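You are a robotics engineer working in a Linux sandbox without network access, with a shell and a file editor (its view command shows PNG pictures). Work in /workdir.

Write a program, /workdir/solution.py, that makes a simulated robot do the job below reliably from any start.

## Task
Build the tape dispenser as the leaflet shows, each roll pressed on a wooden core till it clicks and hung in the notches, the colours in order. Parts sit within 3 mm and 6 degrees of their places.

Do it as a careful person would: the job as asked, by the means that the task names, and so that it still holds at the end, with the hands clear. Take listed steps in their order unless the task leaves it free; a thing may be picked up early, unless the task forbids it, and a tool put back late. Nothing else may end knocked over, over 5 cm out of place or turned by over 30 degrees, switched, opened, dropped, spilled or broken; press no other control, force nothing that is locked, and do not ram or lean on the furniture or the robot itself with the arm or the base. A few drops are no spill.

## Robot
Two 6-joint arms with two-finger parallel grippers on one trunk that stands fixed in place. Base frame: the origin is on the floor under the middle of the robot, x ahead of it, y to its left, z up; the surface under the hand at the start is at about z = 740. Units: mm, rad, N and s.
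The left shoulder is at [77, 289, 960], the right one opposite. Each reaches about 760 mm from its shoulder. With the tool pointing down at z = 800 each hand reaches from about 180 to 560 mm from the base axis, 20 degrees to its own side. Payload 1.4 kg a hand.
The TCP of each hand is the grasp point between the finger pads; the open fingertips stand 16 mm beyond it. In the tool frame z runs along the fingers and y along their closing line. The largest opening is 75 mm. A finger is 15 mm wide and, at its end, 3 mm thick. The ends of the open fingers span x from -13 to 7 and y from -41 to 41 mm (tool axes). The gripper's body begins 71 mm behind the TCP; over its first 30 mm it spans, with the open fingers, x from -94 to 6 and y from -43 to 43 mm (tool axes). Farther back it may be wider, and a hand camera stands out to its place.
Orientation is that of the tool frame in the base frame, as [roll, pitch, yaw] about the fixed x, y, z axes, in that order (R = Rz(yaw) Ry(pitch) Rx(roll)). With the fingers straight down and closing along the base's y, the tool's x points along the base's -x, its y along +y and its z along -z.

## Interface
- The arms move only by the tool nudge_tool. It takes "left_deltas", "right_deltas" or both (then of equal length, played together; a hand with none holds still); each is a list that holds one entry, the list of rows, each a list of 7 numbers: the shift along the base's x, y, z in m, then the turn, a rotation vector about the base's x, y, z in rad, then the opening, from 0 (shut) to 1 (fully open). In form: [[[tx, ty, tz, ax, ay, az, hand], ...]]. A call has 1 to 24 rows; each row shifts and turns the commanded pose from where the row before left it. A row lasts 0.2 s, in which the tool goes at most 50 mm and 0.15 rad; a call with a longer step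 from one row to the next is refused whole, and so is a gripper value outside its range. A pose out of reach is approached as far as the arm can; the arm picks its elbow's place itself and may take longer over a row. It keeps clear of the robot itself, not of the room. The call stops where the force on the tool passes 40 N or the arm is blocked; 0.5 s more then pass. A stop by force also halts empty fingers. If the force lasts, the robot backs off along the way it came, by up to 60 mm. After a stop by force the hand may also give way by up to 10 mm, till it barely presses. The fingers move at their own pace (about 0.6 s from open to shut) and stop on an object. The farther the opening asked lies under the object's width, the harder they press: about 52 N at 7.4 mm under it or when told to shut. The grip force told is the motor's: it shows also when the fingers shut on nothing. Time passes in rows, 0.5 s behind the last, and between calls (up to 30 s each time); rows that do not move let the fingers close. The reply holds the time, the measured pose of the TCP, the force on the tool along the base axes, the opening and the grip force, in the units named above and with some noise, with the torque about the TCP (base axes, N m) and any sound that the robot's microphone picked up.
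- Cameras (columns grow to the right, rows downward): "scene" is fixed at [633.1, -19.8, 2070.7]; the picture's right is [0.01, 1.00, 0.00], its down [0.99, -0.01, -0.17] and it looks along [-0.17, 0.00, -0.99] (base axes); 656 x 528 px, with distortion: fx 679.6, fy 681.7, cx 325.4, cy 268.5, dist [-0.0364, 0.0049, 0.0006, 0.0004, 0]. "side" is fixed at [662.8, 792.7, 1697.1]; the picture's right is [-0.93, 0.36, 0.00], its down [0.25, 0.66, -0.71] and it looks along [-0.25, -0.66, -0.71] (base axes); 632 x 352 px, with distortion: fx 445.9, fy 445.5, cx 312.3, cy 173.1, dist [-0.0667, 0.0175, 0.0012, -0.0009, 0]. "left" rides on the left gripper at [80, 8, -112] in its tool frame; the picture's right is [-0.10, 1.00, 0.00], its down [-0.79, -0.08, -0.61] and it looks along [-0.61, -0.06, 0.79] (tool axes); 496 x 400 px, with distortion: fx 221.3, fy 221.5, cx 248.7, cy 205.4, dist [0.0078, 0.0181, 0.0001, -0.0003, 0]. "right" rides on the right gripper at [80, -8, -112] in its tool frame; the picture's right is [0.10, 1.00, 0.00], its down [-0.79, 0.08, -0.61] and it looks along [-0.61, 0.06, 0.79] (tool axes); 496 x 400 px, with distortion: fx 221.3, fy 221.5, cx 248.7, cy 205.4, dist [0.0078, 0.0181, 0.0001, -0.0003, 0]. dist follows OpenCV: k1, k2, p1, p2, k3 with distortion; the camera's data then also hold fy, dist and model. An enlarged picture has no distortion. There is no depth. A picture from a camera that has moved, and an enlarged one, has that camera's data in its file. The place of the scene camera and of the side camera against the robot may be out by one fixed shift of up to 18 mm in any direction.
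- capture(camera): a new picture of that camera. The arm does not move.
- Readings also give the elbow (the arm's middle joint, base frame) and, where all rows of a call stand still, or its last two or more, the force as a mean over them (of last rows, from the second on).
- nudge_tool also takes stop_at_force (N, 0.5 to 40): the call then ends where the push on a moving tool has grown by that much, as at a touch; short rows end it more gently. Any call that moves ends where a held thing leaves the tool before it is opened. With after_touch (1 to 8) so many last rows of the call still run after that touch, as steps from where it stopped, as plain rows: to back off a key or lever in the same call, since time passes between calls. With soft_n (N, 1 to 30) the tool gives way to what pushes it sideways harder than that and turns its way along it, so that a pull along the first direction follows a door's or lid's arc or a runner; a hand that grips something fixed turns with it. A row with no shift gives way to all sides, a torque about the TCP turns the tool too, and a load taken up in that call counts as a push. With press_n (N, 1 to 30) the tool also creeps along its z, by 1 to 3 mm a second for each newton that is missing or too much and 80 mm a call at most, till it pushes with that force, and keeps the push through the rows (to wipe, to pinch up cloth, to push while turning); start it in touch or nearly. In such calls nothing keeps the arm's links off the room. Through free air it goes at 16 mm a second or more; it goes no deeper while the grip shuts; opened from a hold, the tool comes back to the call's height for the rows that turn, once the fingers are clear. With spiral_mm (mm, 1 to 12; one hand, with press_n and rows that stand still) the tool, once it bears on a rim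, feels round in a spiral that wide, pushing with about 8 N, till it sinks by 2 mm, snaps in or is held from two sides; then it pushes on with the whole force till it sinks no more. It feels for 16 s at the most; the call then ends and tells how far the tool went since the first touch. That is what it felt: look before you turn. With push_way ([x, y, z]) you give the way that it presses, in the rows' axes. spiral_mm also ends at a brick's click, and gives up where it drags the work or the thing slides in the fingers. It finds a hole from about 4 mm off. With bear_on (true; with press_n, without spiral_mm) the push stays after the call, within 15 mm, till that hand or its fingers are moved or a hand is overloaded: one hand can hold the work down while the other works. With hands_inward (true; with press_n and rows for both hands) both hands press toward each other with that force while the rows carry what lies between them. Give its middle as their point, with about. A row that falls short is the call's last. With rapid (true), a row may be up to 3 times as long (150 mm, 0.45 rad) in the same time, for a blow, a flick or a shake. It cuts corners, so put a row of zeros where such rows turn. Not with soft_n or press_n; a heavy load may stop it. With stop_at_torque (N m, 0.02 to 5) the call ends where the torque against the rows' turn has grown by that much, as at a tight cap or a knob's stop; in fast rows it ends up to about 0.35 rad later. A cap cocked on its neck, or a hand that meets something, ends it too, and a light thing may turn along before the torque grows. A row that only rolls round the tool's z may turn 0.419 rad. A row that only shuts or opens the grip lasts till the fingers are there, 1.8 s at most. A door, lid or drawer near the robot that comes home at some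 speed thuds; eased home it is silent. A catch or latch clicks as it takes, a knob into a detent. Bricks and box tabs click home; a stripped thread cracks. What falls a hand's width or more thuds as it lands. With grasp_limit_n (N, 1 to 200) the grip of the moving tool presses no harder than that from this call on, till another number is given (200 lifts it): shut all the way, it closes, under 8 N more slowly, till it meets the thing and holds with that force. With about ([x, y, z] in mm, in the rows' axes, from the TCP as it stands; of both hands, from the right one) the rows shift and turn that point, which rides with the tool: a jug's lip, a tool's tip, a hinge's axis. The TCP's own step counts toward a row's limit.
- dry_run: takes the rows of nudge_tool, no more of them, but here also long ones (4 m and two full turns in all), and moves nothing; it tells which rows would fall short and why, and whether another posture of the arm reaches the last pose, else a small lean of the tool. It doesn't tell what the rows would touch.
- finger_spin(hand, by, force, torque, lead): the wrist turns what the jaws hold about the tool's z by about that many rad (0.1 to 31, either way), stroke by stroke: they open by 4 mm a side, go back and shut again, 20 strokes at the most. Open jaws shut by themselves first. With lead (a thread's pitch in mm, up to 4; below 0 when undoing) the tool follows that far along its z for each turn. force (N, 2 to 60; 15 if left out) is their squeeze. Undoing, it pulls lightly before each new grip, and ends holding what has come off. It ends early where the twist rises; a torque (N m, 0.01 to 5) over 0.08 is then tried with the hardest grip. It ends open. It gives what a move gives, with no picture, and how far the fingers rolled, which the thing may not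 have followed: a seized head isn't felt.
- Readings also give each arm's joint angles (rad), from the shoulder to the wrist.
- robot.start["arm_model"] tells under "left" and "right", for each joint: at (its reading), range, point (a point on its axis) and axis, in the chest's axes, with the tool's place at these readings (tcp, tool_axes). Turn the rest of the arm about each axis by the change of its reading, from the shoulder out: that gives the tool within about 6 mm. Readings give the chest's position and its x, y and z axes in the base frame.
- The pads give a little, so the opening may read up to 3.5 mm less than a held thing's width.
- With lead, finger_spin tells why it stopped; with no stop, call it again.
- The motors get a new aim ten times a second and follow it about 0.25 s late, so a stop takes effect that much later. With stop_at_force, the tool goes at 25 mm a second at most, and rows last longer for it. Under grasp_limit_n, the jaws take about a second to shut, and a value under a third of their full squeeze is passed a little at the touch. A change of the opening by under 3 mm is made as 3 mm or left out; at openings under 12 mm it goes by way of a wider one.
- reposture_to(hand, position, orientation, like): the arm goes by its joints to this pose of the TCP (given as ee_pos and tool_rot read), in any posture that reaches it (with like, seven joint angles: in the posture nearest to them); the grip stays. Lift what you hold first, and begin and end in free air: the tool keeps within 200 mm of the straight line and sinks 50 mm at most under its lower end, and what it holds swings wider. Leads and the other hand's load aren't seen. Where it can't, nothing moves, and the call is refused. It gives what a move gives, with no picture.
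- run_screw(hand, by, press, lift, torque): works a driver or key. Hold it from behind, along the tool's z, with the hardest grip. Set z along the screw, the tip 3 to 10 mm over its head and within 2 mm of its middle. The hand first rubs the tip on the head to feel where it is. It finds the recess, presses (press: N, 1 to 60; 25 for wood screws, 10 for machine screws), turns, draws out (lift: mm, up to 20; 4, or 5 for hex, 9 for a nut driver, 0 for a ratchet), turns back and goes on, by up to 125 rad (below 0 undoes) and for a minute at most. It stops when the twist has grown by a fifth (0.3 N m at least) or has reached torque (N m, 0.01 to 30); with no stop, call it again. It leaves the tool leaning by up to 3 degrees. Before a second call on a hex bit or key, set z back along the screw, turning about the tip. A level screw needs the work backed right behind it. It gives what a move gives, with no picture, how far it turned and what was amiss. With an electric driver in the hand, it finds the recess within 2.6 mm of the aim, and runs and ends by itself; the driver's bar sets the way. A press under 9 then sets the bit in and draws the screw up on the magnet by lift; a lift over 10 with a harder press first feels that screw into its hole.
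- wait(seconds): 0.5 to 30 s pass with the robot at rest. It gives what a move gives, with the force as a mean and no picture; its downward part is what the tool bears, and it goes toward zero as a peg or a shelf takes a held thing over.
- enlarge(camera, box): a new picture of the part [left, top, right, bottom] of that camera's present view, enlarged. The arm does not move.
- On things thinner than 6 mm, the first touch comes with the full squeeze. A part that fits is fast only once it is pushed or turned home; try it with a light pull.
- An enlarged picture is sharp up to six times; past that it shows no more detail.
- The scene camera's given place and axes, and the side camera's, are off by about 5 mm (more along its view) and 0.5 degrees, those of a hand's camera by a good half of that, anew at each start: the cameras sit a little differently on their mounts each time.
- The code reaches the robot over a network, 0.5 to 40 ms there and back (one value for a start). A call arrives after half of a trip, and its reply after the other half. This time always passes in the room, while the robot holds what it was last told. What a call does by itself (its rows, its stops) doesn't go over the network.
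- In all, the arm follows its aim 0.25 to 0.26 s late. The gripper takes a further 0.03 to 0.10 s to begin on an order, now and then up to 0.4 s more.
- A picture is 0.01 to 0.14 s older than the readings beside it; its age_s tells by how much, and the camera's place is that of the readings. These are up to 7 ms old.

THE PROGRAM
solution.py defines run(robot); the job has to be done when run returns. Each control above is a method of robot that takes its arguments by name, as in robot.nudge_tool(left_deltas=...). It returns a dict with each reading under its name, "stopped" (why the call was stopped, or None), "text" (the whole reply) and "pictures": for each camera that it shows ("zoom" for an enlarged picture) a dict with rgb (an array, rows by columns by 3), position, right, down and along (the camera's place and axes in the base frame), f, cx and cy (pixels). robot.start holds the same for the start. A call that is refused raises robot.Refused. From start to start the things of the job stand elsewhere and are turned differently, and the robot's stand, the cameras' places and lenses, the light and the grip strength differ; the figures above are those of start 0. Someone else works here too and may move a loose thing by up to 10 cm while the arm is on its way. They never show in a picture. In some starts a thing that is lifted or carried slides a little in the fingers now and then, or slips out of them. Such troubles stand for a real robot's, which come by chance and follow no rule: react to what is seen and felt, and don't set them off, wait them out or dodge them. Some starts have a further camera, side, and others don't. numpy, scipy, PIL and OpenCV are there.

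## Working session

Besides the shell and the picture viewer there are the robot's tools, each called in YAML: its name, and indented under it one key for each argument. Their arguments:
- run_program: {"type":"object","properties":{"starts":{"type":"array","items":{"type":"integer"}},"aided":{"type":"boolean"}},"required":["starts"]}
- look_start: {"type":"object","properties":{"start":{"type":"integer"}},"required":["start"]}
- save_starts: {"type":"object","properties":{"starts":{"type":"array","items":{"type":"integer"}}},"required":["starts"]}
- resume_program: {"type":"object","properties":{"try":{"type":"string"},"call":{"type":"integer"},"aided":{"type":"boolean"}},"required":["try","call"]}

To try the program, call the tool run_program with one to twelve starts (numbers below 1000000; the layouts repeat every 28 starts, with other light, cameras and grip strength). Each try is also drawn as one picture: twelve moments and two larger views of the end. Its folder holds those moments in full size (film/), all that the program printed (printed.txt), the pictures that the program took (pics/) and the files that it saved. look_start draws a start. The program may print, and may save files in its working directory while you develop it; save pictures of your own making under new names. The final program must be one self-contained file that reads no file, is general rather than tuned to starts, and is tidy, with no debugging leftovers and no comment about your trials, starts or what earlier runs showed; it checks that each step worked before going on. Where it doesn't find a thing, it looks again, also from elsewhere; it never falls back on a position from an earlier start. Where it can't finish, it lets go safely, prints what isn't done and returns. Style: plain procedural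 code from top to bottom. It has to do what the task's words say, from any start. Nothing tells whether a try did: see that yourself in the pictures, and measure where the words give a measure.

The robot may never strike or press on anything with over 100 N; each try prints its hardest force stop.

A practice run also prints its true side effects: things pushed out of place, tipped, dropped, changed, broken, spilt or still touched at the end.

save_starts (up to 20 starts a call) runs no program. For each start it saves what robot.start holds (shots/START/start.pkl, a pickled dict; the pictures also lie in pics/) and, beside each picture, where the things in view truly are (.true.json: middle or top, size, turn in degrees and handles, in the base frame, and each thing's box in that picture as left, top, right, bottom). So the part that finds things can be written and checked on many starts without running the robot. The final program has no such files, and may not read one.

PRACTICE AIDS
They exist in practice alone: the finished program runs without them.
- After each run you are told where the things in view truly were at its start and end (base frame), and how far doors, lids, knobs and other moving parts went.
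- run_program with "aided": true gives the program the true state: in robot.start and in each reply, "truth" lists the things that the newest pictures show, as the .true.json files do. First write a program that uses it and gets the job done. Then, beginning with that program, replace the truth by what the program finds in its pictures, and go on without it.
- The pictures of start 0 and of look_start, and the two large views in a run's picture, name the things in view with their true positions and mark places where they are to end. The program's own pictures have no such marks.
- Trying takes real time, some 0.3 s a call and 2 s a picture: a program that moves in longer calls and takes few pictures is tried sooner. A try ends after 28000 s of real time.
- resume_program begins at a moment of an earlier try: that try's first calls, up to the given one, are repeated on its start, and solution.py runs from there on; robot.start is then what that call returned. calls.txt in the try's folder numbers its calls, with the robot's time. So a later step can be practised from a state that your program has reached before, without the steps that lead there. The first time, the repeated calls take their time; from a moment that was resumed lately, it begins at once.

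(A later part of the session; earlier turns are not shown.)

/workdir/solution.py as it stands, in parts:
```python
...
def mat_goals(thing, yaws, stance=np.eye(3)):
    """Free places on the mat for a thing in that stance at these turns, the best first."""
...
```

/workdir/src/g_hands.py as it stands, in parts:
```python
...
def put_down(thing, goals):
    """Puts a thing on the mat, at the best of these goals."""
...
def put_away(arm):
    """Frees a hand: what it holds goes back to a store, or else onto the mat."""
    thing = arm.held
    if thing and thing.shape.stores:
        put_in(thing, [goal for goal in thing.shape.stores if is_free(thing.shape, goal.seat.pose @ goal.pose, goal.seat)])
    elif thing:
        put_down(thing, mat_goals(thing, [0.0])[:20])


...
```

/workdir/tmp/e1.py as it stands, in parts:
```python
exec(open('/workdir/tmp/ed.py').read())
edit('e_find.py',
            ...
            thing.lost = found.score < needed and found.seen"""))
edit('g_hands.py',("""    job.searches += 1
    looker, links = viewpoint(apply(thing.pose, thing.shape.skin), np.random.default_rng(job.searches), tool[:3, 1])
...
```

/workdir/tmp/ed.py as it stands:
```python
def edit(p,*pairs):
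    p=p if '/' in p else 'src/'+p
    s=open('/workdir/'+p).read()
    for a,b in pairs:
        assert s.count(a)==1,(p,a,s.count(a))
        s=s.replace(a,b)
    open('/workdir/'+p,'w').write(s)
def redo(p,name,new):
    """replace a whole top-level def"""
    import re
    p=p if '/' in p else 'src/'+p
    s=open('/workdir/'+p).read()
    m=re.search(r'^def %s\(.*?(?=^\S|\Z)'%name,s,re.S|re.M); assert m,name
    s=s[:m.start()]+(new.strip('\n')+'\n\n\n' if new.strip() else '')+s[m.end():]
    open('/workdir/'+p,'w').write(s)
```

```bash
cd /workdir; cat src/f_plan.py; cat mk.sh
```

```text
# ---------------------------------------------------------------- choosing hands and grips

HOVER, FINGERTIP, DRAG = 50.0, 16.0, 55.0
TILTS = np.radians(np.r_[-40:40:10, 40:61:5])
SPINS = [flat(0, 0, angle) for angle in np.radians(np.arange(0, 360, 10))]


def new_grip(axes, point, width, cost, spare=14.0, beyond=FINGERTIP):
    """The tool's pose in a part's frame: the point lies that far beyond the TCP, the fingers open by spare."""
    return SimpleNamespace(tool=pose(axes, np.array(point) - beyond * axes[:, 2]), width=width, cost=cost,
                           opening=width + spare, release=width + min(spare, 10))


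def cheek_grips():
    """By its faces from above, or, when it lies flat, by its edges."""
    grips = [new_grip(pointing(way * np.pi / 2, tilt), (0, u, v), 10, cost + 0.5 * (tilt - 0.2) ** 2, beyond=0)
             for u, v, cost in ((0, 40, 0), (-25, 32, 0.4), (26, 40, 0.4)) for way in (1, -1) for tilt in TILTS]
    return grips + [new_grip(ry(side * np.pi / 2) @ pointing(way * np.pi / 2, tilt), (side * (6 * abs(tilt) - 3), u, v / 2), v, 3 + tilt ** 2)
                    for u, v in ((-33, 42), (22, 53)) for side in (1, -1) for way in (1, -1) for tilt in TILTS[1::2]]


def rail_grips():
    """By its top edge between two cheeks, or, when it lies flat, by its edges."""
    grips = [new_grip(pointing(yaw, tilt), (x, 0, v), 3, (x / 60) ** 2 + 0.1 * (v - 12) + tilt ** 2)
             for x in GAPS for v in (12, 15) for yaw in (0, np.pi) for tilt in TILTS]
    return grips + [new_grip(rx(side * np.pi / 2) @ pointing(yaw, 0), (x, side * 0.9, 11), 22, 3)
                    for x in GAPS for side in (1, -1) for yaw in (0, np.pi)]


def core_grips():
    """By its body, from above the flange, or from any side when it has fallen."""
    grips = [new_grip(pointing(0, tilt), (0, 0, 9.5 + 6 * abs(np.sin(tilt))), 30.6, 0.5 * tilt ** 2, 20) for tilt in TILTS]
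    return grips + [new_grip(pointing(0, tilt), (0, 0, 15), 30.6, 2, 20, 9) for tilt in np.radians((-110, -90, -70, 75, 90))]


def rim_grips(low):
    """By the rim of a roll whose lower face lies at low."""
    return [new_grip(pointing(0, tilt), (0, 0, low + 3 + 6 * abs(np.sin(tilt))), 48, tilt ** 2, 18) for tilt in TILTS]


def face_grips(middle, width, clear, cost):
    """By the two faces of something round, with the fingertips that far from its axis."""
    return [new_grip(rx(side * np.pi / 2) @ pointing(0), (0, -side * clear, middle), width, cost, 16) for side in (1, -1)]


def hooks():
    """The shut fingers, leant far over, in the hole of a roll; they draw it along its -x."""
    leans = [(tilt, pointing(0, tilt) @ rz(side * np.pi / 2)) for tilt in np.radians((50, 55, 60)) for side in (1, -1)]
    return [new_grip(axes, (25 * tilt - 17.8, 0, 10.4) + 3.5 * axes[:, 0], 0, tilt, 0) for tilt, axes in leans]


def base_grips():
    """By two ribs, with the fingertips in the slots beside them."""
    return [new_grip(pointing(way * np.pi / 2, tilt), (0, y, 8.7 + 5.5 * abs(tilt)), 45.4, (y / 30) ** 2 + tilt ** 2, 8.6)
            for y in (-20, 0, 20) for way in (1, -1) for tilt in TILTS[1:9]]


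def add_grips():
    """Gives each shape its grips and the turns under which it looks the same."""
    over = shift(z=7.5) @ pose(rx(np.pi)) @ shift(z=-7.5)
    for shapes, grips, turns in (([BASE], base_grips(), [np.eye(4)]), ([CHEEK], cheek_grips(), [np.eye(4)]),
                                 ([RAIL], rail_grips(), [np.eye(4)]), ([CORE], core_grips(), SPINS),
                                 (ROLLS.values(), rim_grips(0) + face_grips(7.5, 15, 12, 3), SPINS + [over @ spin for spin in SPINS]),
                                 (SPOOLS.values(), rim_grips(ROLL_SEAT) + face_grips(CORE_MIDDLE, 18, 8.5, 0), SPINS)):
        for shape in shapes:
            shape.grips, shape.turns = grips, turns


def new_goal(seat, where, entry, cost=0.0):
    """A pose in the frame of a seat; on its way down a part first meets the seat entry above that pose."""
    return SimpleNamespace(seat=seat, pose=where, entry=entry, cost=cost)


def hung(x, height, side, aside=0.0):
    """The pose in the base's frame of a roll with its axis that high in the notches; side says where its flange is."""
    return shift(x, NOTCH, SLOT_FLOOR + height) @ pose(ry(side * np.pi / 2)) @ shift(z=aside - CORE_MIDDLE)


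def add_places(rack, holder):
    """Gives each shape its stores, where it can be kept, and its seats in the dispenser."""
    CHEEK.stores = [new_goal(rack, shift(x, 0, FLOOR), JIG_TOP - FLOOR) for x in RACK_SLOTS]
    CHEEK.seats = [new_goal(job.base, shift(x, 0, SLOT_FLOOR), BASE_TOP - SLOT_FLOOR) for x in SLOTS]
    RAIL.stores = [new_goal(holder, shift(z=FLOOR), JIG_TOP - FLOOR)]
    RAIL.seats = [new_goal(job.base, shift(0, RAIL_SLOT, SLOT_FLOOR + RAIL_SEAT), 42 - RAIL_SEAT)]
    CORE.stores = [new_goal(job.jig, shift(*hole, JIG_TOP - CORE_PIN), CORE_PIN) for hole in HOLES]
    for spool, x in zip(SPOOLS.values(), GAPS):
        spool.stores, spool.seats = CORE.stores, [new_goal(job.base, hung(x, NOTCH_SEAT, side), 0) for side in (1, -1)]


def place_of(thing, goals):
    """That one of the goals at which a thing rests, or None."""
    for goal in goals * (not thing.lost and not holder_of(thing)):
        off = inverse(goal.seat.pose @ goal.pose) @ thing.pose
        aligned = off[2, 2] if len(thing.shape.turns) > 1 else np.diag(off).min()
        if aligned > np.cos(0.09) and np.linalg.norm(apply(off, thing.shape.middle) - thing.shape.middle) < 2.8:
            return goal
    return None


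def mat_goals(thing, yaws, stance=np.eye(3)):
    """Free places on the mat for a thing in that stance at these turns, the best first."""
    corners, goals = thing.shape.corners @ stance.T, []
    low, high = corners.min(0), corners.max(0)
    footprint = block(np.linspace(low[0], high[0], 21), np.linspace(low[1], high[1], 15), [8])
    for x, y, yaw in itertools.product(range(200, 440, 15), range(45, 190, 15), yaws):
        room = min(distance(other, apply(flat(x, y, yaw), footprint)).min() for other in others(thing))
        if room > 6:
            cost = np.hypot(x - 313, y - 140) / 60 + abs(yaw) + 20 / min(room, 25)
            goals.append(new_goal(job.mat, flat(x, y, yaw, -low[2]) @ pose(stance), 0, cost))
    return sorted(goals, key=lambda goal: goal.cost)


def rising(tool):
    """The way in which a hand rises: straight up, or slanting outward where the trunk overhangs."""
    ahead = apply(inverse(job.trunk.pose), tool[:3, 3])[0]
    return job.trunk.pose[:3, :3] @ (np.clip((205 - ahead) / 40, 0, 1), 0, 1)


def upward(tool):
    """The way up along which the open fingers slide off a part."""
    way = rising(tool) - (rising(tool) @ tool[:3, 1]) * tool[:3, 1] - 0.01 * tool[:3, 2]
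    return way / np.linalg.norm(way)


def strain(arm, links):
    return 8 * max(0.35 - leeway(arm, links), 0) ** 2 + 0.03 * links[5] ** 2


def best_pose(arm, options, opening, things, bound=np.inf, strict=True):
    """Of (cost, tool pose, tag) the cheapest that the arm reaches with room to spare, as (cost, tag)."""
    reached, best = [], (np.inf, None)
    for cost, tool, tag in options:
        links = links_for(arm, tool, 0.05 * strict) if cost < bound and tool[2, 2] < 0.2 else None
        if links is not None:
            reached.append((cost + strain(arm, links), links, tool, tag))
    for cost, links, tool, tag in sorted(reached, key=lambda option: option[0]):
        if cost >= min(bound, best[0]):
            break
        above = links_for(arm, shift(*HOVER * upward(tool)) @ tool, 0.05 * strict - 0.03)
        room = -9 if above is None else clearance(arm, links, opening, things) + 2 * (not strict)
        room_above = clearance(arm, above, opening, things) if room > 0.4 else -9
        if room_above > 2 * strict:
            cost += 0.5 * max(1 - room / 6, 0) ** 2 + max(1 - room_above / 20, 0) ** 2
            eye = apply(tool, arm.eye[:3, 3]) + HOVER * upward(tool)
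            cost += 3 * hides(job.trunk, apply(tool, ring(15, FINGERTIP, sides=6)), eye).mean()
            best = min(best, (cost, tag), key=lambda option: option[0])
    return best


def plan_grasp(arm, thing, grip, bound=np.inf):
    """The cost of taking a resting thing with that grip, and the turn of the thing's frame that goes with it."""
    options = [(0, thing.pose @ spin @ grip.tool, spin) for spin in thing.shape.turns]
    return best_pose(arm, options, grip.opening, others(), bound)


def plan_placing(arm, thing, grip, goals, bound=np.inf, strict=True):
    """The cost of bringing a thing held with that grip to the best of the goals, and that goal."""
    options = [(goal.cost, goal.seat.pose @ goal.pose @ spin @ grip.tool, new_goal(goal.seat, goal.pose @ spin, goal.entry))
               for goal in goals for spin in thing.shape.turns]
    return best_pose(arm, options, grip.release, others(thing), bound, strict)


def plan_pick(thing, goals):
    """The best (cost, arm, grip, turn) for taking a thing; with goals, such that the same grip brings it there."""
    best = (np.inf, None, None, None)
    for grip, arm in itertools.product(sorted(thing.shape.grips, key=lambda grip: grip.cost), job.arms):
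        cost, spin = plan_grasp(arm, thing, grip, best[0] - grip.cost)
        if spin is not None and goals:
            cost += plan_placing(arm, thing, grip, goals, best[0] - grip.cost - cost)[0]
        if cost + grip.cost < best[0]:
            best = cost + grip.cost, arm, grip, spin
    return best


def plan_drag(roll):
    """The best (cost, arm, hook, turn) for drawing a roll over free ground to where it can be taken."""
    best, lying, ways = (np.inf, None, None, None), roll.pose, []
    for spin in roll.shape.turns:
        ground = apply(lying @ spin, np.linspace((-10, 0, 25), (-DRAG, 0, 25), 6))
        if (lying @ spin)[2, 2] > 0.99 and room_for(ground, np.full(6, 25.0), others(roll)) > -1:
            cost = 0.0
            for aside in (-4, 4):
                roll.pose = lying @ spin @ shift(-DRAG, aside)
                cost += min(plan_pick(roll, [])[0], 5)
            ways.append((cost, spin))
    roll.pose = lying
    for hook, arm in itertools.product(hooks(), job.arms):
        options = [(cost + hook.cost, lying @ spin @ hook.tool, spin) for cost, spin in ways]
        cost, spin = best_pose(arm, options, 0, others(roll), best[0])
        if cost < best[0]:
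            best = cost, arm, hook, spin
    return best


def hands_apart(first, second):
    """The least gap between two hands on one part, each given as (tool pose, opening), while either draws back."""
    least = np.inf
    for (tool, opening), (other, other_opening) in ((first, second), (second, first)):
        balls = hand_balls(opening)
        solids = hand_solids(other, other_opening) + [new_thing('camera', EYE_MOUNT, other)]
        for back in (0, 15, 35):
            points = apply(tool @ shift(z=-back), balls[:, :3])
            least = min(least, *((distance(solid, points) - balls[:, 3]).min() for solid in solids))
    return least


def second_grips(giver, goals):
    """Grips with which the other hand can take a held thing, the most useful first, each with its turn."""
    thing, taker, found = giver.held, partner(giver), []
    first = (inverse(giver.in_hand), giver.grip.release)
    costs = [[grip.cost + plan_placing(arm, thing, grip, goals)[0] for grip in thing.shape.grips] for arm in (taker, giver)]
    last = thing.shape.grips[int(np.argmin(costs[1]))]
    for grip, cost in zip(thing.shape.grips, costs[0]):
        if np.isinf(cost) and np.isinf(min(costs[0])) and np.isfinite(min(costs[1])):
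            room = max(hands_apart((grip.tool, grip.release), (spin @ last.tool, last.opening)) for spin in thing.shape.turns[::4])
            cost = grip.cost + 10 / room if room > 3 else np.inf
        for spin in thing.shape.turns[::2] * bool(np.isfinite(cost)):
            room = hands_apart(first, (spin @ grip.tool, grip.opening))
            if room > 2:
                found.append((cost + 10 / min(room, 15), grip, spin))
    return [option[1:] for option in sorted(found, key=lambda option: option[0])]


def plan_meeting(giver, taker_tool, opening):
    """The best (cost, giver's links, taker's links) for a hand-over low above the mat; taker_tool is in the giver's."""
    taker, rng, reached = partner(giver), np.random.default_rng(0), []
    turns = Rotation.random(5000, random_state=0).as_matrix()
    for axes in turns[(turns[:, 2, 2] < 0.1) & ((turns @ taker_tool[:3, 2])[:, 2] < 0.1)]:
        tool = pose(axes, rng.uniform((200, 20, 90), (560, 150, 200)))
        pair = [links_for(giver, tool, 0.15)]
        if pair[0] is not None:
            pair += [links_for(taker, tool @ taker_tool, 0.15), links_for(giver, tool @ shift(z=-HOVER), 0.1),
                     links_for(taker, tool @ taker_tool @ shift(z=-HOVER), 0.1)]
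        if all(links is not None for links in pair):
            over_base = np.linalg.norm(tool[:2, 3] - job.base.pose[:2, 3]) < 110
            reached.append((strain(giver, pair[0]) + strain(taker, pair[1]) + tool[2, 3] / 200 + over_base, pair))
    things = others(giver.held)
    for cost, pair in sorted(reached, key=lambda option: option[0]):
        if min(clearance(arm, links, FULL_OPENING, things) for arm, links in zip((giver, taker) * 2, pair)) > 25 \
                and clearance(taker, pair[1], opening, arm_solids(giver, pair[0])[3:]) > 15:
            return cost, pair[0], pair[3]
    return np.inf, None, None
#!/bin/bash
cd /workdir; cat src/*.py "$@" > solution.py; python -m py_compile solution.py
```

```bash
cd /workdir; cat src/e_find.py
```

```text
# ---------------------------------------------------------------- where everything is

TURNS = np.radians(np.arange(0, 360, 5))


def level(where, z=0.0):
    return flat(*where[:2, 3], yaw_of(where), z)


def move_thing(thing, where):
    """Gives a thing a new pose; what stands in it goes along."""
    for other in job.things:
        if other.on is thing:
            other.pose = where @ inverse(thing.pose) @ other.pose
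    thing.pose = where


def add_thing(name, shape, where=None, on=None):
    """Enters a thing; without a pose, as one that has yet to be found."""
    job.things.append(new_thing(name, shape, np.eye(4) if where is None else where, on))
    job.things[-1].lost = where is None
    return job.things[-1]


def add_room(bench, tiles):
    """Enters the bench beside the work area, and the leaflet that stands along the mat's far edge, before a wall."""
    job.trunk.pose = inverse(bench)
    slope = np.array([(x, y, z) for x in (0, 1500) for y, z in ((-15, 0), (130, 263), (190, 0))], float)
    beside = [block((35, 500), (-315, 0), (0, 32)), block((120, 500), (-315, 0), (0, 70)), slope + (112, 0, 0)]
    add_thing('next bench', make_shape(beside), shift(*MAT_HIGH))
    guesses = [flat(x, MAT_HIGH[1] - y, yaw) for x in range(150, 510, 10) for y in (0, 10) for yaw in (-0.025, 0.025)]
    leaflet = add_thing('leaflet', LEAFLET, max(guesses, key=lambda guess: evidence(LEAFLET, guess, tiles, 6)[0]))
    leaflet.pose = fit(leaflet, tiles, (6, 6, 0.3, 0.01, 0.001, 0.02)).pose
    add_thing('wall', make_shape([block((-500, 1500), (190, 300), (0, 800))]), shift(y=leaflet.pose[1, 3]))


def behind_arms(tiles):
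    """Notes in pictures of the scene camera where the arms stand."""
    for tile in tiles:
        tile.hand = [solid for arm in job.arms for solid in arm_solids(arm)]
    return tiles


def look_from_above():
    """Enlarged pictures by the scene camera, with both arms out of its way."""
    for arm in job.arms:
        park(arm)
    return behind_arms(scene_tiles())


def holder_of(thing):
    return next((arm for arm in job.arms if arm.held is thing), None)


def is_free(shape, where, seat=None, roughly=False):
    """Whether a shape can stand there without cutting into anything but its seat; roughly tries only its heart."""
    heart = apply(where, shape.middle + 0.4 * (shape.skin - shape.middle))
    inner = np.r_[heart, heart * (1, 1, 0) + (0, 0, 6), apply(where, shape.skin[:0] if roughly else shape.skin)]
    things = others(job.jig if shape is CORE else seat, *(arm.held for arm in job.arms))
    return room_for(inner, np.zeros(len(inner)), things) > -3


def play_of(thing):
    """How far a resting thing may be from where it was last seen, along and about its own level axes."""
    if not thing.shape.grips:
        return ON_TABLE * 0.7
    if thing.on is not None and thing.name in ('cheek', 'rail'):
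        return np.array([1.2, 1.0, 0.2, 0.003, 0.01, 0.012])
    if abs(thing.pose[2, :3]).max() < 0.99:
        return np.array([2.5, 2.5, 0.8, 0.05, 0.05, 0.001])
    return ON_TABLE * (2.5, 2.5, 2, 2, 2, 2.5 if len(thing.shape.turns) == 1 else 0.01)


def level_frame(thing):
    return flat(*apply(thing.pose, thing.shape.middle)[:2], yaw_of(thing.pose), thing.pose[2, 3])


def resting_poses(shape, spot):
    """The ways in which a shape may lie at a level pose, each with how far a fit may move it from there."""
    if shape is not CORE:
        return [(spot, ON_TABLE * (6, 6, 1, 1, 1, 5 if shape is BASE else 1))]
    for hole in apply(job.jig.pose, [(*hole, JIG_TOP - CORE_PIN) for hole in HOLES]):
        if np.linalg.norm(hole[:2] - spot[:2, 3]) < 14:
            return [(shift(*hole), ON_TABLE * 1.5)]
    leaning = [(spot @ pose(rz(way) @ rx(0.48), (0, 0, 16)) @ shift(z=-CORE_MIDDLE), (4, 4, 1, 0.15, 0.15, 0.001))
               for way in np.arange(8) * np.pi / 4]
    return [(spot, ON_TABLE * 4)] + leaning


def fit_resting(thing, guesses, pictures, seat=None):
    """The best fit of a thing near the guesses (pose, doubt), judged by those pictures that show it best."""
    shape, fits = thing.shape, []
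    for guess, doubt in guesses:
        riders = [new_thing('', rider.shape, guess @ inverse(thing.pose) @ rider.pose) for rider in job.things if rider.on is thing]
        found = fit(new_thing('', shape, guess), pictures, doubt, shift(*apply(guess, shape.middle)), others() + riders)
        each = [evidence(shape, found.pose, [picture], blockers=others() + riders) for picture in pictures]
        strength, expected = np.cumsum(sorted(each, key=lambda pair: -pair[0] / (pair[1] + 5)), axis=0).T
        found.score, found.seat = (strength / (expected + 25)).max() - 0.06 * (abs(guess[2, :3]).max() < 0.99), seat
        fits.append(found)
        if not 0.3 < max(found.score for found in fits) < 0.8:
            break
    return max(fits, key=lambda found: found.score)


def find_loose(things, pictures):
    """Looks for lost things of one shape in the pictures and enters those found. Returns the doubtful sightings."""
    first, shape, fits = things[0], things[0].shape, []
    for spot, match in candidates(shape, pictures, TURNS if shape is BASE else [0.0]) if shape.spots else ():
        if len(fits) < 2 * len(things) + 4 and is_free(shape, spot, roughly=True):
            fits.append(fit_resting(first, resting_poses(shape, spot), pictures))
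            fits[-1].merit = fits[-1].score + 0.3 * match
    likely = [new_thing(first.name, shape, goal.seat.pose @ goal.pose, goal.seat)
              for goal in shape.stores + shape.seats if not goal.seat.lost]
    for thing in likely + [thing for thing in things if thing.pose[:3, 3].any() and not thing.fallen]:
        if is_free(shape, thing.pose, thing.on):
            fits.append(fit_resting(first, [(thing.pose, play_of(thing))], pictures, thing.on))
            fits[-1].merit = fits[-1].score + 0.12
    fits.sort(key=lambda found: -found.merit)
    for thing in things:
        for found in fits:
            if thing.lost and found.score > 0.55 and found.merit > 0.7 and is_free(shape, found.pose, found.seat):
                move_thing(thing, found.pose)
                thing.lost, thing.fallen, thing.on = False, False, found.seat
    doubtful = [found for found in fits if found.score > 0.4 and is_free(shape, found.pose, found.seat)]
    return [apply(found.pose, shape.corners) for found in doubtful] if any(thing.lost for thing in things) else []


def tumbled_poses(thing, count=6000):
    """Random poses in which a thing may have come to rest, on whatever lies there, near where it was last seen."""
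    shape, middle, rng = thing.shape, apply(thing.pose, thing.shape.middle)[:2], job.rng
    ground = plane_points(middle - 160, middle + 160, 2)
    heights = np.zeros(ground.shape[:2])
    for other, z in itertools.product(others(), np.arange(2, 62, 2)):
        if np.linalg.norm(other.pose[:2, 3] - middle) < 160 + other.shape.radius:
            heights = np.maximum(heights, z * (distance(other, ground.reshape(-1, 3) + (0, 0, z - 1)) < 0).reshape(heights.shape))
    points = np.r_[shape.corners, shape.skin] - shape.middle
    points = points[np.unique(np.round(points / 6), axis=0, return_index=True)[1]]
    violence = np.minimum(rng.uniform(0, 1.7, (count, 1)) ** 3, 1)
    spots = np.c_[middle + rng.normal(size=(count, 2)) * (3 + 22 * violence ** 0.5), np.zeros(count)]
    axes, spots[:, 2] = np.tile(thing.pose[:3, :3], (count, 1, 1)), np.inf
    for size in [rng.uniform(0, 1.5, (count, 1)), *np.outer(np.geomspace(0.3, 0.02, 50), (1, 1, 0))]:
        tried = Rotation.from_rotvec(rng.normal(size=(count, 3)) * size * violence).as_matrix() @ axes
        placed = points @ tried.transpose(0, 2, 1)
        cells = np.clip(np.rint((placed[..., :2] + (spots[:, :2] - ground[0, 0, :2])[:, None]) / 2), 0, 159).astype(int)
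        height = (heights[cells[..., 1], cells[..., 0]] - placed[..., 2]).max(1)
        lower = height < spots[:, 2]
        axes[lower], spots[lower, 2] = tried[lower], height[lower]
    return [pose(*pair) @ shift(*-shape.middle) for pair in zip(axes, spots)]


def find_fallen(thing, pictures):
    """Looks in close pictures for a lost thing that may lie in any way, and enters it if it is found."""
    def promise(guess):
        found, expected = evidence(thing.shape, guess, pictures, 2.5, others())
        return found / (expected + 100)

    def merit(found):
        return found.score - 0.1 * (found.pose[2, 2] < 0.9)

    fits = [SimpleNamespace(pose=guess) for guess in sorted(tumbled_poses(thing), key=promise, reverse=True)]
    for count, doubt in ((80, (5, 5, 1.5, 0.08, 0.08, 0.15)), (15, (3, 3, 2, 0.1, 0.1, 0.08)), (5, (1, 1, 1, 0.05, 0.05, 0.03))):
        fits = [fit(new_thing('', thing.shape, found.pose), pictures, doubt, shift(*apply(found.pose, thing.shape.middle)), others())
                for found in fits[:count]]
        fits = [found for found in fits if room_for(apply(found.pose, thing.shape.skin), 0 * thing.shape.skin[:, 0], others()) > -4]
        fits.sort(key=lambda found: -merit(found) * found.seen / (found.seen + 100))
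    if fits and merit(fits[0]) > 0.58:
        end_for_end = thing.shape is RAIL and fits[0].pose[:3, 0] @ thing.pose[:3, 0] < 0
        move_thing(thing, fits[0].pose @ flat(0, 0, np.pi * end_for_end))
        thing.lost, thing.fallen, thing.on = False, False, None


def shown_well(picture, spots):
    sharpness = picture.f / np.linalg.norm(spots - picture.pose[:3, 3], axis=1)
    return in_view(picture, spots, others()) & (sharpness > 0.6) & (sample(picture.rgb, project(picture, spots)).max(1) > 30)


def looking_poses(arm, spots, level_too):
    """Random poses of the tool from which its camera looks down toward the spots, or also across at them."""
    rng = job.rng
    for spot in spots[rng.integers(len(spots), size=2000 if level_too else 150)]:
        way = np.arctan2(*(spot - arm.shoulder[:3, 3])[1::-1])
        if level_too:
            axes = pointing(way + rng.uniform(-1.8, 1.8), rng.uniform(-0.3, 0.8)) @ rz(rng.uniform(-0.8, 0.8))
            yield pose(axes, spot) @ shift(*(arm.eye[:3, 2] + rng.uniform(-0.5, 0.5, 3)) * -rng.uniform(70, 280))
        else:
            yield pose(pointing(way + rng.uniform(-1, 1), rng.uniform(-0.5, 0.5)),
                       spot + rz(way) @ rng.uniform((-170, -60, 90), (40, 60, 170)))


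def viewpoint(spots, facing=None):
    """The free arm, and the angles of its links, with which a hand's camera takes in most of the spots.

    With facing, a view counts the more, the nearer it is and the better it runs along that line.
    """
    best = (0, None, None)
    for arm in [arm for arm in job.arms if not arm.held]:
        things = others() + arm_solids(partner(arm)) * bool(partner(arm).held)
        for tool in looking_poses(arm, spots, facing is not None):
            links = links_for(arm, tool, 0.08)
            if links is not None:
                arm.lens.pose, arm.lens.hand = tool @ arm.eye, hand_solids(tool, FULL_OPENING)
                ways = spots - arm.lens.pose[:3, 3]
                ranges = np.linalg.norm(ways, axis=1)
                worth = ranges < 340 if facing is None else np.abs(ways @ facing) / ranges ** 2
                if worth.sum() > best[0]:
                    worth = worth[in_view(arm.lens, spots, things)].sum()
                    if worth > best[0] and clearance(arm, links, FULL_OPENING, things) > 35:
                        best = worth, arm, links
    return best[1:]


def find_lost(pictures):
    """Looks for all lost things in the pictures. Returns the doubtful sightings."""
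    lost = [thing for thing in job.things if thing.lost]
    return [points for shape in {id(thing.shape): thing.shape for thing in lost}.values()
            for points in find_loose([thing for thing in lost if thing.shape is shape], pictures)]


def look_closely(spots, facing=None):
    """Brings a free hand's camera to a good view of the spots. Returns that arm, or None."""
    arm, links = viewpoint(spots, facing)
    if arm and not partner(arm).held:
        park(partner(arm))
    if not arm or route(arm, links) is None:
        return None
    set_opening(arm, FULL_OPENING)
    travel(arm, links)
    return arm


def search_near(thing):
    """Looks from several sides for a lost thing near where it was last seen. Returns the pictures."""
    middle, pictures = apply(thing.pose, thing.shape.middle)[:2], []
    spots = plane_points(middle - 25 - thing.shape.radius, middle + 30 + thing.shape.radius, 20, 20).reshape(-1, 3)
    for _ in range(3):
        if thing.lost and (arm := look_closely(spots)):
            pictures.append(sight(arm, spots))
            find_lost(pictures)
    if thing.lost and pictures:
        find_fallen(thing, pictures)
    return pictures


def search(pictures):
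    """Finds the lost things in the pictures; else the hands look where they were, at doubtful sightings and where little is shown."""
    pictures, examined = list(pictures), [np.full(3, np.inf)]
    find_lost(pictures)
    for thing in job.things:
        if thing.lost and thing.pose[:3, 3].any():
            pictures += search_near(thing)
    spots = plane_points(AREA_LOW + 30, AREA_HIGH - 20, 20, 5).reshape(-1, 3)
    spots = spots[np.min([distance(thing, spots) for thing in others()], axis=0) > 12]
    looks = sum(shown_well(picture, spots) * 1.0 for picture in pictures)
    for _ in range(10):
        doubtful = [points for points in find_lost(pictures) if np.linalg.norm(examined - points.mean(0), axis=1).min() > 20]
        if not any(thing.lost for thing in job.things):
            return
        for points in doubtful[:1] + [None] * 2:
            dark = (looks <= np.percentile(looks, 12)) & (points is None)
            if arm := look_closely(spots[dark] if points is None else points):
                pictures.append(sight(arm, points))
                looks = looks + shown_well(pictures[-1], spots)
            looks = looks + 0.3 * dark
        examined += [points.mean(0) for points in doubtful[:1]]
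    raise Trouble('not found: ' + ', '.join(thing.name for thing in job.things if thing.lost))


def look_again():
    """Checks from above that the loose things are where they were last seen, and searches for those that are not."""
    tiles = look_from_above()
    for thing in others(*(arm.held for arm in job.arms)):
        if thing.shape.grips and not (thing.on and thing.on.lost):
            found = fit(thing, tiles, play_of(thing))
            needed = 0.45 if thing.shape.spots and thing.on is not job.base else 0.25
            thing.lost = found.score < needed and found.seen > 0.6 * evidence(thing.shape, thing.pose, tiles)[1] + 30
    search(tiles)


def align_rack(rack, pictures):
    """The cheeks in the rack look much the same when it is shifted along their row; the ends of its tray decide."""
    def merit(found):
        strength, expected = evidence(RACK, found.pose, pictures, blockers=others(rack) + [new_thing('', FULL_RACK, found.pose)])
        return found.score + strength / (expected + 10)

    rack.pose = max((fit(new_thing('', FULL_RACK, rack.pose @ shift(along)), pictures, ON_TABLE * 2, blockers=others(rack))
                     for along in range(-36, 37, 9)), key=merit).pose


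def find_everything(start):
    """Sets up the frame of the mat, calibrates the arms, and finds the fixtures and the parts."""
    job.trunk, job.mat = add_thing('trunk', TRUNK, shift(z=-TABLE_HEIGHT)), new_thing('mat', None, np.eye(4))
    job.arms = [new_arm(name, start) for name in ('left', 'right')]
    for arm in job.arms:
        reset_aim(arm)
        park(arm)
    job.scene = photograph('scene')
    find_mat(job.scene)
    tiles = scene_tiles()
    refine_scene(tiles)
    bench = bench_frame(job.scene)
    for arm in job.arms:
        arm.shoulder = arm.first_shoulder = inverse(bench) @ shift(z=TABLE_HEIGHT) @ arm.shoulder
    add_room(bench, behind_arms(tiles))
    job.jig, job.base = add_thing('jig', JIG), add_thing('base', BASE)
    rack, holder = add_thing('rack', FULL_RACK), add_thing('holder', FULL_HOLDER)
    find_lost(tiles)
    pictures = tiles + survey(job.arms[0]) + survey(job.arms[1])
    left, right = (arm.shoulder[:3, 3] for arm in job.arms)
    job.trunk.pose = flat(*(left + right)[:2] / 2, np.arctan2(*(left - right)[1::-1]) - np.pi / 2, -TABLE_HEIGHT) @ shift(-60)
    job.jig.lost = job.base.lost = rack.lost = holder.lost = True
    search(pictures)
    align_rack(rack, pictures)
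    job.rolls = [add_thing(f'{colour} roll', ROLLS[colour]) for colour in TAPES]
    job.cores = [add_thing('core', CORE) for _ in TAPES]
    search(pictures)
    rack.shape, holder.shape = RACK, HOLDER
    job.cheeks = [add_thing('cheek', CHEEK, level(rack.pose) @ shift(x, 0, FLOOR), rack) for x in RACK_SLOTS]
    job.rail = add_thing('rail', RAIL, level(holder.pose) @ shift(z=FLOOR), holder)
    add_places(rack, holder)
```

```bash
cd /workdir; python - <<'E'
exec(open('/workdir/tmp/ed.py').read())
edit('g_hands.py',("put_down(thing, mat_goals(thing, [0.0])[:20])","put_down(thing, mat_goals(thing, [0.0])[::4])"))
E
./mk.sh; grep -n "truth\|hook\b" solution.py | head; cat dev/hook.py | head -80
```

```text
1733:    """The best (cost, arm, hook, turn) for drawing a roll over free ground to where it can be taken."""
1744:    for hook, arm in itertools.product(hooks(), job.arms):
1745:        options = [(cost + hook.cost, lying @ spin @ hook.tool, spin) for cost, spin in ways]
1748:            best = cost, arm, hook, spin
1919:def drag(roll, arm, hook, spin):
1922:    reach_for(arm, roll, hook)


# ---- development hooks (never in the final program)
import pickle, time, traceback, copy, functools
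np.set_printoptions(precision=2,suppress=True,linewidth=200)
LOG=[]; NP=[0]; NC=[0]; RT=[0.0]; T0=time.time()
_out=open('debug.txt','w'); _print=print
def note(*a): _print(*a,file=_out,flush=True)
def print(*a): note('PRINT',*a); _print('[%d]'%NC[0],*a)
def _small(p): 
    q=copy.copy(p); q.rgb=cv2.imencode('.jpg',np.clip(p.rgb[...,::-1],0,255).astype('u1'),[1,95,cv2.IMWRITE_JPEG_SAMPLING_FACTOR,cv2.IMWRITE_JPEG_SAMPLING_FACTOR_444])[1]
    for k in list(vars(q)):
        if k not in('rgb','f','centre','size','told','pose','support','n'): delattr(q,k)
    return q
def _shape_name(s):
    for k,v in globals().items():
        if v is s: return k
    for k in('ROLLS','SPOOLS'):
        for c,v in globals()[k].items():
            if v is s: return '%s[%r]'%(k,c)
def _x(x): return '[%.1f %.1f %.1f | %.1f %.1f %.1f]'%(*x[:3],*np.degrees(x[3:]))
TRUTH=[None]; BENCH=[None]
def _mid(t): return apply(t.pose,t.shape.middle)
def _tl(tr): return tr['things'] if isinstance(tr,dict) else tr
def _true(t,tr=None):
    tr=tr or TRUTH[0]
    if not tr or BENCH[0] is None: return None
    key=t.name.replace(' roll',' tape')
    c=[(np.linalg.norm(apply(inverse(BENCH[0]),q['centre'])-_mid(t)),k,q) for k,q in enumerate(_tl(tr)) if key in q['name']]
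    return min(c)[2] if c else None
def _err(t,axes=None):
    q=_true(t)
    if not q: return ''
    e=_mid(t)-apply(inverse(BENCH[0]),np.array(q['centre'])+(0,0,.5*(t.name=='cheek')))
    return 'ERR %s tilt %s/%.1f'%(e if axes is None else e@axes,q.get('tilt'),np.degrees(np.arccos(min(abs(t.pose[2,2]),1))))
def _register():
    tr=job.robot.start.get('truth')
    if not tr: return
    r=[q for q in _tl(tr) if q['name']=='notched cheek']; yaw=np.radians(r[0]['yaw'])
    BENCH[0]=flat(0,0,yaw,740); BENCH[0][:2,3]=inverse(job.trunk.pose)[:2,3]+inverse(job.trunk.pose)[:2,:2]@(300,100)-rz(yaw)[:2,:2]@(300,100)
    for k in range(3):
        e=[np.array(q['centre'])-apply(BENCH[0],_mid(t)) for t in job.cheeks+job.rolls+job.cores+[job.base,job.rail] for q in [_true(t,tr)] if q]
        m=np.median(e,axis=0); e=np.array(e); ok=np.linalg.norm((e-m)[:,:2],axis=1)<2
        BENCH[0][:2,3]+=(e[ok].mean(0) if ok.any() else m)[:2]
    note('registered',np.abs(e[:,:2]).max(0))
class _Robot:
    def __init__(s,r): s.r=r; s.start=r.start; s.Refused=r.Refused
    def __getattr__(s,k):
        def f(**a):
            NC[0]+=1; r=getattr(s.r,k)(**a); RT[0]=r.get('time_s',RT[0])
            if 'left_contact_force' in r: s.last=r
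            if k in('capture','enlarge'): TRUTH[0]=r.get('truth')
            return r
        return f
_photograph=photograph
def photograph(camera,box=None):
    p=_photograph(camera,box); NP[0]+=1; p.n=NC[0]
    if camera not in('left','right'): LOG.append(dict(kind='scene',pic=_small(p),cam=camera))
    return p
_sight=sight
def sight(arm,*a,**k):
    before=tool_now(arm); p=_sight(arm,*a,**k); d=gap(tool_now(arm),before)
    note('    sight %d %s n=%d jump'%(p.n,arm.name,p.support),_x(d),'tcp',tool_now(arm)[:3,3].round(1),'w %.1f'%arm.width)
    LOG.append(dict(kind='sight',pic=_small(p),cam=arm.name,eye=arm.eye.copy(),width=arm.width,held=arm.held and arm.held.name,in_hand=arm.in_hand,
       things=[(t.name,_shape_name(t.shape),t.pose.copy()) for t in job.things],fits=[],truth=TRUTH[0],bench=BENCH[0]))
    p.entry=LOG[-1]
    return p
_fit=fit
def fit(thing,pictures,doubt,frame=None,blockers=None):
    f=_fit(thing,pictures,doubt,frame,blockers)
    if len(pictures)==1 and hasattr(pictures[0],'entry'):
        note('      fit %s %.2f/%d'%(thing.name,f.score,f.seen),_x(f.x),'+-',f.doubt[:3].round(1),_err(new_thing(thing.name,thing.shape,f.pose),pictures[0].tool[:3,:3] if holder_of(thing) else None))
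        pictures[0].entry['fits'].append(dict(name=thing.name,shape=_shape_name(thing.shape),first=thing.pose.copy(),pose=f.pose,camera=pictures[0].pose.copy(),doubt=doubt,frame=frame,score=f.score))
    return f
_send=send
def send(arm,aims):
    c=NC[0]
    try: st=_send(arm,aims)
    except Trouble:
        note('      send %d TROUBLE'%NC[0],'w %.1f'%arm.width,[l for l in arm.heard.split('\n') if 'stopped' in l or 'heard' in l],'tcp',tool_now(arm)[:3,3].round()); raise
```

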